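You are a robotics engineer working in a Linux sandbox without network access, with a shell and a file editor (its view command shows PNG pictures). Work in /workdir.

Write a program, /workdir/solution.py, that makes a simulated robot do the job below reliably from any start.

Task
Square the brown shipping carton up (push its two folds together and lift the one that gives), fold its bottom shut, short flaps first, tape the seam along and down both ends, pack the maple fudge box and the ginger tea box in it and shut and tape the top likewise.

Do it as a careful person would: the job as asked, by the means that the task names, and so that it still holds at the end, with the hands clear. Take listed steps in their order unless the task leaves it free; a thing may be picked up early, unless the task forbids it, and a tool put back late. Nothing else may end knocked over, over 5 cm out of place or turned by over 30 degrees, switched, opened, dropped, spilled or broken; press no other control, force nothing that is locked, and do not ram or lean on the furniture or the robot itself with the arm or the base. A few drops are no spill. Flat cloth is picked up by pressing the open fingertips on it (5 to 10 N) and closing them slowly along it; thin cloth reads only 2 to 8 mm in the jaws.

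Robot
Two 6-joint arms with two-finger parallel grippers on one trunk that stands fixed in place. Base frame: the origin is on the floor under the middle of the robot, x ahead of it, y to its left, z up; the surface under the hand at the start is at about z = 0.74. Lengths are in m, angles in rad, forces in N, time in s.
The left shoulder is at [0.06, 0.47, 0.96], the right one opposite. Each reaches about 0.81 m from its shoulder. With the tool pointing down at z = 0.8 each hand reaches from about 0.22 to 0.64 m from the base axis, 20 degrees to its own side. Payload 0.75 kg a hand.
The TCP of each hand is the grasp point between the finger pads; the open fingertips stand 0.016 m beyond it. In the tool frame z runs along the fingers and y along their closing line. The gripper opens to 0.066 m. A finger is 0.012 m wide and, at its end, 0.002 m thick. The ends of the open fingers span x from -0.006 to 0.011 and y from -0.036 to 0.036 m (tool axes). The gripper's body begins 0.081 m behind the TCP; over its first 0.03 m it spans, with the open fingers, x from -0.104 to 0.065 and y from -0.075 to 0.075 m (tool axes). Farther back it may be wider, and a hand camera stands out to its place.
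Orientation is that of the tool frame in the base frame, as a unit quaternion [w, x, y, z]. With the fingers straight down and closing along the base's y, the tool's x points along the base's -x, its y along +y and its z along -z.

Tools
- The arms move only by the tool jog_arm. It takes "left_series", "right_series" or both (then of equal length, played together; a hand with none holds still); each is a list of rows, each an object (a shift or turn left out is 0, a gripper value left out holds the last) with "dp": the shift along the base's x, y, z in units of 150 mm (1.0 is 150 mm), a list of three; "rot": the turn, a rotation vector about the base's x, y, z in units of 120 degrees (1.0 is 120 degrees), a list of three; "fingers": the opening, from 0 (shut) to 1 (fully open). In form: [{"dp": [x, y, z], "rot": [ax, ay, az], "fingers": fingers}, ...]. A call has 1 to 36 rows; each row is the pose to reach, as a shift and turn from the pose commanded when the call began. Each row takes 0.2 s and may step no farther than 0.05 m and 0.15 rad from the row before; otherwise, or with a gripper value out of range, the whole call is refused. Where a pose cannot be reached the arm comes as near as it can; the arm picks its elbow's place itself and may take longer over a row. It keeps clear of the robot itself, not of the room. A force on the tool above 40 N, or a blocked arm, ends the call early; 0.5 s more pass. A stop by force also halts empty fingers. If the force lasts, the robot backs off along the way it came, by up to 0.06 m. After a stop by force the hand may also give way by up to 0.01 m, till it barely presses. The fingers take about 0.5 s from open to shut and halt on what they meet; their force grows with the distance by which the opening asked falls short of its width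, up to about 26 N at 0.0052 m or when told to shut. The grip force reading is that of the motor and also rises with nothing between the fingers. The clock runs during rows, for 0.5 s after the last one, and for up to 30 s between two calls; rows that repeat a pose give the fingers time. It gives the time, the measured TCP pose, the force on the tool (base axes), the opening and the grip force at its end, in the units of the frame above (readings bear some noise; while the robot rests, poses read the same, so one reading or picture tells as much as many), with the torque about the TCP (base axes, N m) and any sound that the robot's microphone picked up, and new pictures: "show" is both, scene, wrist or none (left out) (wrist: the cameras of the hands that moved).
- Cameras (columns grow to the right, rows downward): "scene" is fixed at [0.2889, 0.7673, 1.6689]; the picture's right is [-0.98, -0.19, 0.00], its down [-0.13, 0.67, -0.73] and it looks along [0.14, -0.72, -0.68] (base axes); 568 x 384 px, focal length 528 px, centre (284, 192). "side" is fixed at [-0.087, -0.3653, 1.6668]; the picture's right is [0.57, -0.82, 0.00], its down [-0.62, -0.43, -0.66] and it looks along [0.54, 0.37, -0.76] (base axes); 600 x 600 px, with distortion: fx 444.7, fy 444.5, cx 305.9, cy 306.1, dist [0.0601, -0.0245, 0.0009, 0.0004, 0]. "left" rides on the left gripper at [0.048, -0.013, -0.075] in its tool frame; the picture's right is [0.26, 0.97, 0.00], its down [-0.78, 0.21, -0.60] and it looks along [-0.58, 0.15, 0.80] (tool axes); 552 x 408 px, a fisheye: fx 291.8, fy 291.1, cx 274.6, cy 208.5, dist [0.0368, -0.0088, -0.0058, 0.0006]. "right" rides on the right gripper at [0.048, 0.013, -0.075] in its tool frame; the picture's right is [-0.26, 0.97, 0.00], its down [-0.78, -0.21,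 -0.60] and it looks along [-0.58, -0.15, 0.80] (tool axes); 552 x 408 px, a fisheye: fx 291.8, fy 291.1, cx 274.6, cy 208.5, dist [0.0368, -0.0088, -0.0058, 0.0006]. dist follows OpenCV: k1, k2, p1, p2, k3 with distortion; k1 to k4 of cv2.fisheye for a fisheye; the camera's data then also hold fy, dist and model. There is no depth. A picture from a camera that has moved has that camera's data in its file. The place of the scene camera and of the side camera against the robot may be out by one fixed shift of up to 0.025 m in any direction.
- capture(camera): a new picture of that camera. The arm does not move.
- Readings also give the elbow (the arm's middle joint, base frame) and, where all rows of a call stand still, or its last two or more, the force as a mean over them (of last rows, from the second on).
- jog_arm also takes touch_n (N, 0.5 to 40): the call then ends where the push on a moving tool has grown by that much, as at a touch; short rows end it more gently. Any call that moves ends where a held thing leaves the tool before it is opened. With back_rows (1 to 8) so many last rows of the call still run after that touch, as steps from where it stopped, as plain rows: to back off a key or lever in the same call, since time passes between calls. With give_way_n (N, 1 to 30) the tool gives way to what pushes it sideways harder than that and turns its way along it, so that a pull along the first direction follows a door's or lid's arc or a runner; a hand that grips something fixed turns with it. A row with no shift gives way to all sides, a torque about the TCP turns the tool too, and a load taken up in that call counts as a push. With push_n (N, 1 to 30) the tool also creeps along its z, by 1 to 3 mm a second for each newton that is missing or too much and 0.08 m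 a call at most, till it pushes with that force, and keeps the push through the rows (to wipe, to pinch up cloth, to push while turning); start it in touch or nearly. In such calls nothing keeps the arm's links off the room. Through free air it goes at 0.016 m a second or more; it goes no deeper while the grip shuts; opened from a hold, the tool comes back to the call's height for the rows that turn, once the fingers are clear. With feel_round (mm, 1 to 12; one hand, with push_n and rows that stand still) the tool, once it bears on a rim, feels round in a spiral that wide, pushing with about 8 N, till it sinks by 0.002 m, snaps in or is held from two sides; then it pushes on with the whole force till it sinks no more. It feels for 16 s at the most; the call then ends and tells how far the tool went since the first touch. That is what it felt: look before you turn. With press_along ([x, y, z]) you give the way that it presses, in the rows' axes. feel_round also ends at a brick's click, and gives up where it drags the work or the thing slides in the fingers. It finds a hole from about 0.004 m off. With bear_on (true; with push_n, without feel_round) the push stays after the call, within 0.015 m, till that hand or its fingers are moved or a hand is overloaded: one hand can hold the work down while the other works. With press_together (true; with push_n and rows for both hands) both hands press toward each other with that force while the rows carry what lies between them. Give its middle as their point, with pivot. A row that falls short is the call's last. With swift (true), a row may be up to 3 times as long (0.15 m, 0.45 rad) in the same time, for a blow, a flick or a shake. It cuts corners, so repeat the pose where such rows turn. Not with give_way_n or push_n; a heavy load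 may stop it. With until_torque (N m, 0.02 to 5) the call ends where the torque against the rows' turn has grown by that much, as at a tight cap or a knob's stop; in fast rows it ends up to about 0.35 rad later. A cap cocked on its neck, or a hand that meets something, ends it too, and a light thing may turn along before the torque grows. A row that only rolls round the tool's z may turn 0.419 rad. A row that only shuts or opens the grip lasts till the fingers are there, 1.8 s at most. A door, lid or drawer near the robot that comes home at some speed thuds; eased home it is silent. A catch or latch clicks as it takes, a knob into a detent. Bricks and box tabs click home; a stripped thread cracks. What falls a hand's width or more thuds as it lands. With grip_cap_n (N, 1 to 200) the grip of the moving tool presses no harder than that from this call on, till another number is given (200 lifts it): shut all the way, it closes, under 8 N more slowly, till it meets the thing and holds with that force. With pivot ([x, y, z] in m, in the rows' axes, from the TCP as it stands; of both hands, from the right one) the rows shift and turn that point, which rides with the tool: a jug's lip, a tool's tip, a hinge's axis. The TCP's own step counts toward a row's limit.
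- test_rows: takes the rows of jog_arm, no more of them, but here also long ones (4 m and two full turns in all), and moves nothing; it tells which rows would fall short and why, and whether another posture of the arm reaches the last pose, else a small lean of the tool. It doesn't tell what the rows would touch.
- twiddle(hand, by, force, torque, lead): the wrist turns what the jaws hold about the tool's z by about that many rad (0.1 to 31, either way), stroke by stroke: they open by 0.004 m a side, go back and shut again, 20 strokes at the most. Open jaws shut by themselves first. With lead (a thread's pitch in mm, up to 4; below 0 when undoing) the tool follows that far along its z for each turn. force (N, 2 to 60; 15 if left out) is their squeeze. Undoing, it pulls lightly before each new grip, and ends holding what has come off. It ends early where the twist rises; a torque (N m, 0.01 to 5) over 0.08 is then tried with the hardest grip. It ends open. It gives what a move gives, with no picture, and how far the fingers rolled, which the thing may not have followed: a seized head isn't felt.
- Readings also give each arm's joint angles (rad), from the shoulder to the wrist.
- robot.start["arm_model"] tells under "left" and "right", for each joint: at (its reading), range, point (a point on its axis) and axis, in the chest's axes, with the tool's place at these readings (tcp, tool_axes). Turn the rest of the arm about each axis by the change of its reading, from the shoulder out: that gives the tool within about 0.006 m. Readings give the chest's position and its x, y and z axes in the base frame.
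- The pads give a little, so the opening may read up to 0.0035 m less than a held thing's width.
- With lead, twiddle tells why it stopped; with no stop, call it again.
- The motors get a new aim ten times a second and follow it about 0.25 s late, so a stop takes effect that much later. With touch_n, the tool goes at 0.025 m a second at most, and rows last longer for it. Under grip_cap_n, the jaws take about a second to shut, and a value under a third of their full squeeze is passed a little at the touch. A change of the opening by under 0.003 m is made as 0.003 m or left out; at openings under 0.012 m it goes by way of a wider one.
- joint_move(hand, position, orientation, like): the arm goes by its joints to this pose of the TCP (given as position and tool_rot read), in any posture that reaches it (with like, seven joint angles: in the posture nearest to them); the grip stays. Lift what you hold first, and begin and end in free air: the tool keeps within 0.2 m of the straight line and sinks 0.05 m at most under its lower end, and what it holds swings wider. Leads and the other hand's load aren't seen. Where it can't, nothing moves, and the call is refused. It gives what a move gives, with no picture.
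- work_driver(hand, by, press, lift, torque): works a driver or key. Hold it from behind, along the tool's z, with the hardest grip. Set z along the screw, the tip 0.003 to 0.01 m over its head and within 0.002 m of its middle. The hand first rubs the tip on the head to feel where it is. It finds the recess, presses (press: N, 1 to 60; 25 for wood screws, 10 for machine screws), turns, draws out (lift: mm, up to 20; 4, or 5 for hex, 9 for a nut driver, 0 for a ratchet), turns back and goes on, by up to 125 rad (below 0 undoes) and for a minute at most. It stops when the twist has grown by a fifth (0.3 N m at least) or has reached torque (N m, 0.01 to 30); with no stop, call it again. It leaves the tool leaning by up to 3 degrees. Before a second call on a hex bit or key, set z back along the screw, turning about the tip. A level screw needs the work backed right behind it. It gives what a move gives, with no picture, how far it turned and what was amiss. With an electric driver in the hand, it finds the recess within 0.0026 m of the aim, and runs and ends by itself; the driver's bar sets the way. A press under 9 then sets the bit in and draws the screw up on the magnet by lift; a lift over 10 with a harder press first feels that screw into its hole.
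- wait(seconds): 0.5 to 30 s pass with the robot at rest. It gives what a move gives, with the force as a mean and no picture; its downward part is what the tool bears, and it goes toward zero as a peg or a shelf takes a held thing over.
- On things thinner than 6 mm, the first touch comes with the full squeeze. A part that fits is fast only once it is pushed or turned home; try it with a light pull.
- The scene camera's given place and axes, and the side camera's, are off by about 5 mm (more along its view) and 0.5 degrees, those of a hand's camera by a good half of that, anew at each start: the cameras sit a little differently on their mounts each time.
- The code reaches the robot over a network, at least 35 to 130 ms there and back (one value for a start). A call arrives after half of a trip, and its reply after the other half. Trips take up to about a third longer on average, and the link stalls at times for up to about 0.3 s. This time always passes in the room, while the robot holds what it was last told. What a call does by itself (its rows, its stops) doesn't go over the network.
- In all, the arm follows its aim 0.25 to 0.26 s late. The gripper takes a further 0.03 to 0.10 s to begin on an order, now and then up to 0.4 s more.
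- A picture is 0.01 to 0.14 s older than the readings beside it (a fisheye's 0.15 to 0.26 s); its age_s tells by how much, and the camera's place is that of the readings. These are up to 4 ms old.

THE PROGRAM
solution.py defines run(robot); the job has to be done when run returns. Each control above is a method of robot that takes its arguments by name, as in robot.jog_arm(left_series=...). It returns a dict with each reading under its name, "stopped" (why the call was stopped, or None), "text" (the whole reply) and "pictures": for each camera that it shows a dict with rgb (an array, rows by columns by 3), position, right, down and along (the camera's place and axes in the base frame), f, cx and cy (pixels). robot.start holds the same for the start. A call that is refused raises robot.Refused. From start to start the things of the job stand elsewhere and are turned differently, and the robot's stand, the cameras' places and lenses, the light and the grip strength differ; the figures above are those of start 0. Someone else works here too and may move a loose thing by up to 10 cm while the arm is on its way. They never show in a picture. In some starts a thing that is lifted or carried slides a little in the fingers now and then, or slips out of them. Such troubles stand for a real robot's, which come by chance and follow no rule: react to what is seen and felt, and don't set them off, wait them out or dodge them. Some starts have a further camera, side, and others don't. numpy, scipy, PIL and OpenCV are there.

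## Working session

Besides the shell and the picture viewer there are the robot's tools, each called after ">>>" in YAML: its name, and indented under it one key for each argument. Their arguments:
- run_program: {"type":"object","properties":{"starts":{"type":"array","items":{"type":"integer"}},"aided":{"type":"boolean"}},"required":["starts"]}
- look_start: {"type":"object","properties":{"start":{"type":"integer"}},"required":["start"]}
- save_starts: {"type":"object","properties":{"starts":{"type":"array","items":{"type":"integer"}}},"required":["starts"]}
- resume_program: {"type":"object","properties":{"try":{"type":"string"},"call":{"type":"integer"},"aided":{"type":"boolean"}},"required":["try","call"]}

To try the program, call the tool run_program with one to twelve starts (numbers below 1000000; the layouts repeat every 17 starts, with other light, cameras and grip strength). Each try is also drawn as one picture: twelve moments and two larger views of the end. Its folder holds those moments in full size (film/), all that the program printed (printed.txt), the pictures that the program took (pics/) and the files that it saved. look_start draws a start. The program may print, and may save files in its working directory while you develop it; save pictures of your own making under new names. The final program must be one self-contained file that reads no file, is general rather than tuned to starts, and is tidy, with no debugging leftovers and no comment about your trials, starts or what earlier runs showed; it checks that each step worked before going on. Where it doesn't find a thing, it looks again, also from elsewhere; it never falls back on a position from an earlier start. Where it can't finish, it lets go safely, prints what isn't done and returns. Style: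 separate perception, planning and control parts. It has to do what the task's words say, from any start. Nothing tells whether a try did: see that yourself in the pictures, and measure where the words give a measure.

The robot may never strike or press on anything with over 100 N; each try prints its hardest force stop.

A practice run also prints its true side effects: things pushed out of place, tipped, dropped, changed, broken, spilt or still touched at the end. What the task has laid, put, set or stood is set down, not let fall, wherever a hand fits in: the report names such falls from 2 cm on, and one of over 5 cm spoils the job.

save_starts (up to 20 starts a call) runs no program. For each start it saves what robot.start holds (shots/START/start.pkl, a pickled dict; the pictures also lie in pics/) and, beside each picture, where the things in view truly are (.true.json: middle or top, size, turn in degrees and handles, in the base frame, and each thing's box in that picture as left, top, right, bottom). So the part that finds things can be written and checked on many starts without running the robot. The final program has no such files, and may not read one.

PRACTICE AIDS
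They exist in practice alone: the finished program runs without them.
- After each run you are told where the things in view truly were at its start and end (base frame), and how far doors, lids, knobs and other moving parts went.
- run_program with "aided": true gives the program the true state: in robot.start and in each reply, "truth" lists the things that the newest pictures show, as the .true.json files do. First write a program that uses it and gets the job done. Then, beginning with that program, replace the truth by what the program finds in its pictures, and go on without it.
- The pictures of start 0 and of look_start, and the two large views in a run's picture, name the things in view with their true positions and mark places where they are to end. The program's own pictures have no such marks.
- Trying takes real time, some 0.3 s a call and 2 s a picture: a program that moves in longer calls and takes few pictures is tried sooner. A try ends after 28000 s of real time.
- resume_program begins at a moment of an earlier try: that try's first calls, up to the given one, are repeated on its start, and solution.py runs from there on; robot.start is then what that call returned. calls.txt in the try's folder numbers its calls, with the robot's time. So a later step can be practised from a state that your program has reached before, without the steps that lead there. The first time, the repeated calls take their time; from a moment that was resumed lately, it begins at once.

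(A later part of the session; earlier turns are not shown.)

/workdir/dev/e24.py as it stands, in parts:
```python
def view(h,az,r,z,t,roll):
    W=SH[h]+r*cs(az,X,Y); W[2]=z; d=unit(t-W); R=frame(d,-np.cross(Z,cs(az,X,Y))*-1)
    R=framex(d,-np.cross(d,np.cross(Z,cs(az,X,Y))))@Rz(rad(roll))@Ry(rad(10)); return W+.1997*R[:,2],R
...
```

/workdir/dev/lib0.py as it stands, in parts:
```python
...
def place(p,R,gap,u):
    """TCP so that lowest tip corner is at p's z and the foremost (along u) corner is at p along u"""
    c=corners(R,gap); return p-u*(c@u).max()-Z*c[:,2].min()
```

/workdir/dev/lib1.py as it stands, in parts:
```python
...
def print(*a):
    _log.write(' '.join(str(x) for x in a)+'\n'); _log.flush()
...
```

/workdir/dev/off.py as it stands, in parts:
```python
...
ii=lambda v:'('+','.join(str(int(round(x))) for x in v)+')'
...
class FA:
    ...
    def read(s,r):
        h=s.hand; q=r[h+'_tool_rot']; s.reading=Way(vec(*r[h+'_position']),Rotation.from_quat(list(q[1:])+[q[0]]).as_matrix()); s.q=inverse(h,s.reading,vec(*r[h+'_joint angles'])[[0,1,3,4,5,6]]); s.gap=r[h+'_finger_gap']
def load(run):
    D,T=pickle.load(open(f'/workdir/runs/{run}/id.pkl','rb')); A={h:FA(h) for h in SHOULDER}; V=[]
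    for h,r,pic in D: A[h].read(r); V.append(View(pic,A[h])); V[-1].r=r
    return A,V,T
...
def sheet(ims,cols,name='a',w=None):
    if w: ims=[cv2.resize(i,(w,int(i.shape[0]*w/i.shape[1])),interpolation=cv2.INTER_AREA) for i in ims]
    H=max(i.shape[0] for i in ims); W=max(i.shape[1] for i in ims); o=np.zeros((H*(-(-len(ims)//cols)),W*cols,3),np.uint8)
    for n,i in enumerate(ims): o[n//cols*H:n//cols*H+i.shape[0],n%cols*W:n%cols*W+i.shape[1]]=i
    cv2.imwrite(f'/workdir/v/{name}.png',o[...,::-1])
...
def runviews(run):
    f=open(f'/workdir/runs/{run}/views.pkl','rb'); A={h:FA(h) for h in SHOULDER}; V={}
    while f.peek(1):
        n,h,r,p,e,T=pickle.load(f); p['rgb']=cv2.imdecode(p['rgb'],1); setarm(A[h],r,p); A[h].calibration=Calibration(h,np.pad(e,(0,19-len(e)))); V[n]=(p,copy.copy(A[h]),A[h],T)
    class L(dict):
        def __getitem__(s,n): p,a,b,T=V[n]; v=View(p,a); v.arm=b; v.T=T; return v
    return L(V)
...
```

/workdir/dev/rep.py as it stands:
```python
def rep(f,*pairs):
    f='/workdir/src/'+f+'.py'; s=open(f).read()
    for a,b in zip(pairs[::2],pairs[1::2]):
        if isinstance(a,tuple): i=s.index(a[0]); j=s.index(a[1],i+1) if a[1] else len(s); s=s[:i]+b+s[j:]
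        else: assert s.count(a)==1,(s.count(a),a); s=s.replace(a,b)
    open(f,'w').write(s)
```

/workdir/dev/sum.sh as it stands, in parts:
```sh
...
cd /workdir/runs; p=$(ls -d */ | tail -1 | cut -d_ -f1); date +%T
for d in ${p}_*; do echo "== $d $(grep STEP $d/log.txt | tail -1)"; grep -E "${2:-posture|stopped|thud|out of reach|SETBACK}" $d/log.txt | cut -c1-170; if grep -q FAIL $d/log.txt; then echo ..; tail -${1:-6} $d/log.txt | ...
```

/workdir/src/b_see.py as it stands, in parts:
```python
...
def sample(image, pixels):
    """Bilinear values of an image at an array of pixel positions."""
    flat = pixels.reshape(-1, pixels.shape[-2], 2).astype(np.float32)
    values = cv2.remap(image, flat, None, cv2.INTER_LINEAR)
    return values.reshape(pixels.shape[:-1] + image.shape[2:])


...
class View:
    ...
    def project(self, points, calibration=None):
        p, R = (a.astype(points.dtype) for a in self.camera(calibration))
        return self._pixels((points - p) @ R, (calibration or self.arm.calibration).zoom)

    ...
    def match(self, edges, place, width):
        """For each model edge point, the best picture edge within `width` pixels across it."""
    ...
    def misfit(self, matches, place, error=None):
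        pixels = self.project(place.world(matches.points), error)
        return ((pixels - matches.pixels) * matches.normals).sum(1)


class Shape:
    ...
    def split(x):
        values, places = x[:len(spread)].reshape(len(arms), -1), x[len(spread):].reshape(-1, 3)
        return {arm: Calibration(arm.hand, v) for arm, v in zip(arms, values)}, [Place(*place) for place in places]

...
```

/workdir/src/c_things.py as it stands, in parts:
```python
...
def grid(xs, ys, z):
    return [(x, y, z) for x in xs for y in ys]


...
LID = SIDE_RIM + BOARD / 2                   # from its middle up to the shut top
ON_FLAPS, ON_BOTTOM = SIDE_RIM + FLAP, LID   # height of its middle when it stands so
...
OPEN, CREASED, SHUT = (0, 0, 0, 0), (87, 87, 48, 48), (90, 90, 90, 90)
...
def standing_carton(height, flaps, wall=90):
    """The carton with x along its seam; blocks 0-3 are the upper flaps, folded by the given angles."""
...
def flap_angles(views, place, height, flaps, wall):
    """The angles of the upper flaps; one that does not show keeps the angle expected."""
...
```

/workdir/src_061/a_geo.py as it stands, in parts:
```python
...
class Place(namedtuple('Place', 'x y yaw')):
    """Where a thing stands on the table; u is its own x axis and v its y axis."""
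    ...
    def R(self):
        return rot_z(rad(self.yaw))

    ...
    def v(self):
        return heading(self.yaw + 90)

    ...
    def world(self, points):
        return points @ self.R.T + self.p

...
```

```bash
cd /workdir/dev; python3 - <<'E'
from rep import rep
rep('b_see',('def agreement','def refine'),'''def support(view, edges, place):
    """For each edge point, how well the picture bears it out (0..1), and whether it is in sight."""
    matches = view.match(edges, place, 3)
    shown = sample(view.free, view.project(place.world(edges.points)))
    return matches.weights * np.exp(-(view.misfit(matches, place) / 2) ** 2), shown


def agreement(view, shape, place):
    """The share (0..1) of the model's edges that the picture bears out."""
    borne, shown = support(view, shape.edges(view, place), place)
    return borne.sum() / max(shown.sum(), 0.6 * len(shown), 8)


''')
rep('c_things',('def flap_angles','def handle_slip'),'''def flap_angles(views, place, height, flaps, wall):
    """The angles of the upper flaps; one that does not show keeps the angle expected."""
    def evidence(view, shape, flap):
        edges = shape.edges(view, place)
        borne, shown = support(view, edges, place)
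        return (borne - 0.35 * shown)[edges.part == flap].sum()

    flaps, angles = list(flaps), np.arange(0, 91, 2)
    for i in (2, 3, 0, 1):
        shapes = [standing_carton(height, flaps[:i] + [angle] + flaps[i + 1:], wall) for angle in angles]
        scores = [sum(evidence(view, shape, i) for view in views) for shape in shapes]
        flaps[i] = angles[np.argmax(scores + 2 * np.exp(-((angles - flaps[i]) / 10) ** 2))]
    return flaps


''')
E
cat > f1.py <<'E'
exec(open('off.py').read())
import re
for run in ['063_start%d'%s for s in(0,1,3,6,10,12,13)]:
    V=runviews(run); L=open(f'/workdir/runs/{run}/log.txt').read().split('\n')
    for i,l in enumerate(L):
        if 'check_carton' in l:
            m=re.search(r'w(\d+) (\d+) brown \S+ \((\S+),(\S+)\) (\S+)',L[i-1]); w,n,x,y,a=map(float,m.groups()); n=int(n); vs=[V[n-1],V[n]]; T=vs[1].T; pl=Place(x/1e3,y/1e3,a)
            t0=time.time(); print(run,n,[ii(flap_angles(vs,pl,ON_FLAPS,e,w)) for e in (OPEN,CREASED,SHUT)],ii([T[k+' bottom flap']['now'] for k in('left','right','front','back')]),'%.1f'%((time.time()-t0)/3))
E
python3 f1.py
cat > j1.py <<'E'
exec(open('off.py').read())
for s in(0,1,3,6,10,12,13):
    f=open(f'/workdir/runs/063_start{s}/joints.pkl','rb'); R={'left':[],'right':[]}
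    while f.peek(1):
        n,leg,h,qc,q,tr,ld,gv,gap,trim,nr=pickle.load(f)
        if norm(ld)<.01 and leg in('hover','leave','clear','') and nr>1: R[h].append(np.r_[(q-qc-gv)*1e3,tr])
    for h in R:
        A=np.array(R[h]); o=[]
        for j in range(6):
            u=A[A[:,6+j]>.9,j]; d=A[A[:,6+j]<-.9,j]; o.append('%5.1f/%5.1f'%(np.median(u) if len(u) else np.nan,np.median(d) if len(d) else np.nan))
        print(s,h[0],len(A),' '.join(o))
E
python3 j1.py
```

```text
063_start0 145 ['(2,2,0,0)', '(2,2,0,0)', '(2,2,0,0)'] (0,0,1,0) 1.9
063_start1 156 ['(0,0,2,0)', '(0,0,2,0)', '(0,0,2,0)'] (0,0,0,0) 1.9
063_start1 188 ['(2,86,42,42)', '(2,86,42,42)', '(2,86,42,42)'] (88,88,41,43) 1.9
063_start3 131 ['(0,4,2,0)', '(0,4,2,0)', '(0,4,2,0)'] (0,0,0,1) 2.0
063_start3 163 ['(4,86,42,44)', '(86,86,42,44)', '(86,86,42,44)'] (86,87,42,46) 1.8
063_start6 131 ['(2,2,0,0)', '(2,2,0,0)', '(2,2,0,0)'] (0,0,0,0) 2.1
063_start10 147 ['(0,0,2,0)', '(0,0,2,0)', '(0,0,2,0)'] (0,0,0,0) 2.1
063_start10 179 ['(0,86,44,42)', '(0,86,44,42)', '(0,86,44,42)'] (86,86,42,43) 1.9
063_start12 132 ['(0,2,0,2)', '(0,2,0,2)', '(0,2,0,2)'] (0,0,0,0) 2.0
063_start13 147 ['(0,0,2,0)', '(0,0,2,0)', '(0,0,2,0)'] (0,0,0,0) 2.0
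063_start13 177 ['(2,86,40,42)', '(2,86,40,42)', '(2,86,40,42)'] (86,86,41,43) 1.9
0 l 15   1.2/ -2.1  -0.9/ -1.2   4.3/ -3.0  -5.6/ -8.1   0.3/ -4.0   2.3/ -1.7
0 r 16   2.1/ -1.0  -0.4/ -1.1   0.8/  3.1   3.2/ -0.8  -0.5/ -0.6   0.1/ -0.2
1 l 20   1.4/ -1.3   0.9/ -1.4   1.1/  1.0  -7.5/ -7.4   0.8/  3.1   2.0/ -0.3
1 r 20   2.3/ -2.0  -2.8/ -1.5   2.0/  4.4   3.0/ -1.4  -0.9/ -0.7   3.8/ -1.8
3 l 18  -1.0/ -0.8  -0.2/  0.6   3.4/ -2.1  -6.7/ -6.0   0.7/  1.7  -0.3/  3.2
3 r 14   1.6/ -1.7   2.9/ -1.7  -0.5/  1.2   5.5/ -0.7   2.2/  3.1   4.0/ -2.8
6 l 15   1.1/ -0.9  -2.1/ -0.7   3.8/ -0.2  -3.5/ -8.0  -0.5/  3.2   3.7/ -1.0
6 r 12   2.1/ -1.9  -0.9/ -2.0   1.7/  2.6   3.4/  0.5   2.3/ -1.2  -0.3/ -0.2
10 l 19   1.5/ -1.1   1.1/ -0.7  -0.0/ -3.7  -5.6/ -6.2   3.7/  2.4   4.8/  0.1
10 r 18   3.2/ -2.0  -3.8/ -1.1   3.5/  1.5   4.5/  0.3   0.6/ -6.9  -0.6/ -0.4
12 l 13   1.0/ -1.7   0.1/ -0.6   2.5/  0.9  -5.2/ -7.4   1.0/  0.3  -0.1/  0.3
12 r 12   3.1/ -1.6  -0.0/ -2.2   0.4/ -0.9   4.0/  2.8   1.9/  0.7  -1.2/  1.2
13 l 23   2.7/ -2.6   0.9/ -1.4   5.6/  0.5  -5.4/ -5.1  -1.6/  3.0   1.9/ -0.5
13 r 18   0.7/ -0.8   0.5/ -1.3   2.1/  2.8   4.6/ -0.0   1.1/ -0.9   0.5/  1.6
```

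```bash
cd /workdir/dev; grep -H -B1 check_carton ../runs/059_start4/log.txt ../runs/061_start4/log.txt | cut -c9-110; grep -n -E "STEP 1[0-4]" -A9 ../runs/059_start4/log.txt | cut -d- -f2- | cut -c1-120 | sed 's/ b(90,90,90,90)//' | head -48
```

```text
059_start4/log.txt-  see w90 218 brown 0.03 (431,-71) -4.6 s0.55 
059_start4/log.txt:   check_carton 218 (0,0,0) 0.0 (61,53) (99,99,96,99)

059_start4/log.txt-  see w90 239 brown 0.03 (430,-71) -4.9 s0.66 
059_start4/log.txt:   check_carton 239 (0,0,0) 0.0 (67,66) (0,0,3,3)

059_start4/log.txt-  see w90 254 brown 0.03 (399,20) -89.9 s0.60 
059_start4/log.txt:   check_carton 254 (0,0,0) -0.0 (58,61) (0,0,0,0)

059_start4/log.txt-  see w90 278 brown 0.03 (400,20) -90.2 s0.59 
059_start4/log.txt:   check_carton 278 (0,0,0) 0.0 (58,61) (0,0,0,0)

059_start4/log.txt-  see w90 304 brown 0.03 (403,19) -89.5 s0.57 
059_start4/log.txt:   check_carton 304 (0,0,0) -0.2 (56,60) (3,0,0,0)

059_start4/log.txt-  see w90 336 brown 0.03 (433,-77) -5.9 s0.71 
059_start4/log.txt:   check_carton 336 (0,0,0) -0.2 (75,73) (90,87,45,45)

059_start4/log.txt-  see w90 394 brown 0.03 (433,-77) -6.2 s0.59 
059_start4/log.txt:   check_carton 394 (0,0,0) 0.0 (64,57) (99,99,99,96)

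061_start4/log.txt-  see w90 218 brown 0.03 (431,-72) -4.4 s0.56 
061_start4/log.txt:   check_carton 218 (0,0,0) -0.1 (62,51) (99,99,99,99)
41:STEP 10 turn_over call 218 t 401
   approach 226 (1,-1,0) 0.4 (61,41) (99,99,96,99)
    227 squeeze l(1,-1,1)g66.1 r(0,1,0)g65.9 C(435,-72,866) az-5 w88 t(0,0,0,1) 
    228 lift l(2,-2,0)g66.1 r(0,1,0)g65.7 C(436,-73,947) az-4 w88 t(0,0,0,1) 
    230 roll l(2,-2,1)g66.1 r(0,1,-2)g65.7 C(432,-72,953) az176 w88 t(0,0,0,1) 
    231 lower l(1,-1,2)g66.1 r(-2,1,1)g65.7 C(431,-72,854) az176 w88 t(0,0,0,1) 
    232 land l(1,-1,-1)g66.1 r(-1,0,-2)g65.7 C(432,-72,792) az176 w88 t(0,0,0,1) 
    233 leave l(1,0,1)g66.1 r(1,0,1)g65.7  
  see w90 239 brown 0.03 (430,-71) -4.9 s0.66 
   check_carton 239 (0,0,0) 0.0 (67,66) (0,0,3,3)
51:STEP 11 swing call 239 t 443
   approach 244 (0,0,0) -0.1 (28) (0,0,3,3)
    245 pinch r(0,-2,0)g2.3 C(432,-74,794) az175 w88 t(0,0,0,1) 
    246 slide r(-2,0,-1)g2.3 C(401,18,793) az90 w88 t(0,0,0,1) 
    247 leave r(-2,-1,-4)g33.5 C(401,18,792) az90 w88 t(0,0,0,1) 
  see w90 254 brown 0.03 (399,20) -89.9 s0.60 
   check_carton 254 (0,0,0) -0.0 (58,61) (0,0,0,0)
58:STEP 12 <lambda> call 254 t 468
  see w90 257 orange 0.03 (500,341) 41.7 s0.83 [('(497,339)', -138.0)]
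   approach 261 (-3,-1,0) -0.1 (87) 
    263 lower l(0,0,-1)g66.1  
    264 grasp l(-1,0,-2)g47.0  
    265 lift l(-3,1,-6)g47.0  
    268 carry l(1,1,0)g47.0  
    271 stand l(3,1,7)g47.0 C(402,18,793) az90 w88 t 
    272 leave l(-1,-3,4)g56.0 C(401,18,792) az91 w88 t(0,0,0,-1) 
  see w90 278 brown 0.03 (400,20) -90.2 s0.59 
-
69:STEP 13 <lambda> call 278 t 506
  see w90 281 purple 0.03 (418,426) 41.9 s0.77 [('(419,426)', -138.0)]
  posture left (7,0,95,0,84,49) margin 0.22 reach 0.611
   approach 287 (0,1,0) -0.3 (78) 
    289 lower l(1,0,1)g66.1  
    290 grasp l(0,0,0)g50.9  
    291 lift l(-1,0,-2)g50.9  
    294 carry l(1,0,-1)g50.9  
    297 stand l(0,-1,10)g50.9  
    298 leave l(-8,4,4)g59.9 C(404,16,792) az91 w88 t(0,0,0,-1) 
-
81:STEP 14 fold call 304 t 547
  posture right (41,27,57,11,86,41) margin 0.20 reach 0.603
   approach 311 (-1,0,0) 0.4 (34,43) (3,0,0,0)
    312 lower l(0,1,1)g0.0 r(0,0,0)g66.1  
    313 fold l(5,4,0)g0.0 r(4,-3,-2)g66.1 C(404,16,792) az91 w88 t(87,88,0,-1) 
    315 hold l(0,1,-2)g0.0 r(3,-2,-4)g65.9 C(404,16,792) az91 w88 t(97,96,0,-1) 
    316 leave l(-2,-1,0)g0.0 C(404,16,792) az91 w88 t(96,93,0,-1) 
    321 pinch l(0,-1,0)g2.3 C(404,16,792) az91 w88 t(96,93,-1,-1) 
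    322 near l(-1,-1,4)g2.5 C(404,16,792) az91 w88 t(96,93,76,-1) 
```

```bash
cd /workdir/dev; cat > t1.py <<'E'
exec(open('off.py').read())
V=runviews('061_start4'); W=runviews('059_start4')
ims=[np.uint8(V[n].rgb) for n in(217,218)]+[np.uint8(W[n].rgb) for n in(394,270,303,304)]
sheet(ims,3,w=480)
for v,pl,H in((V[217],Place(.431,-.072,-4.4),ON_FLAPS),(V[218],Place(.431,-.072,-4.4),ON_FLAPS),(W[393],Place(.433,-.077,-6.2),ON_BOTTOM),(W[394],Place(.433,-.077,-6.2),ON_BOTTOM)):
    P=np.array(grid(np.linspace(-.1,.1,11),np.arange(-.06,.061,.005),H+LID)).reshape(11,-1,3); s=sample(v.hsv,v.project(pl.world(P)))[...,1]
    print(ii(100*np.median(s,0)))
E
python3 t1.py
```

```text
(40,41,41,41,41,41,44,57,67,67,68,68,67,67,67,68,61,46,42,42,42,42,42,42,42)
(38,38,38,38,38,38,39,42,63,71,70,71,71,71,71,71,70,56,42,40,40,39,40,39,39)
(42,42,42,42,42,42,43,56,69,70,71,71,70,71,70,71,66,49,43,43,43,43,43,43,43)
(41,41,41,41,41,41,41,45,64,69,69,70,70,70,70,71,70,56,43,41,41,42,41,42,42)
```

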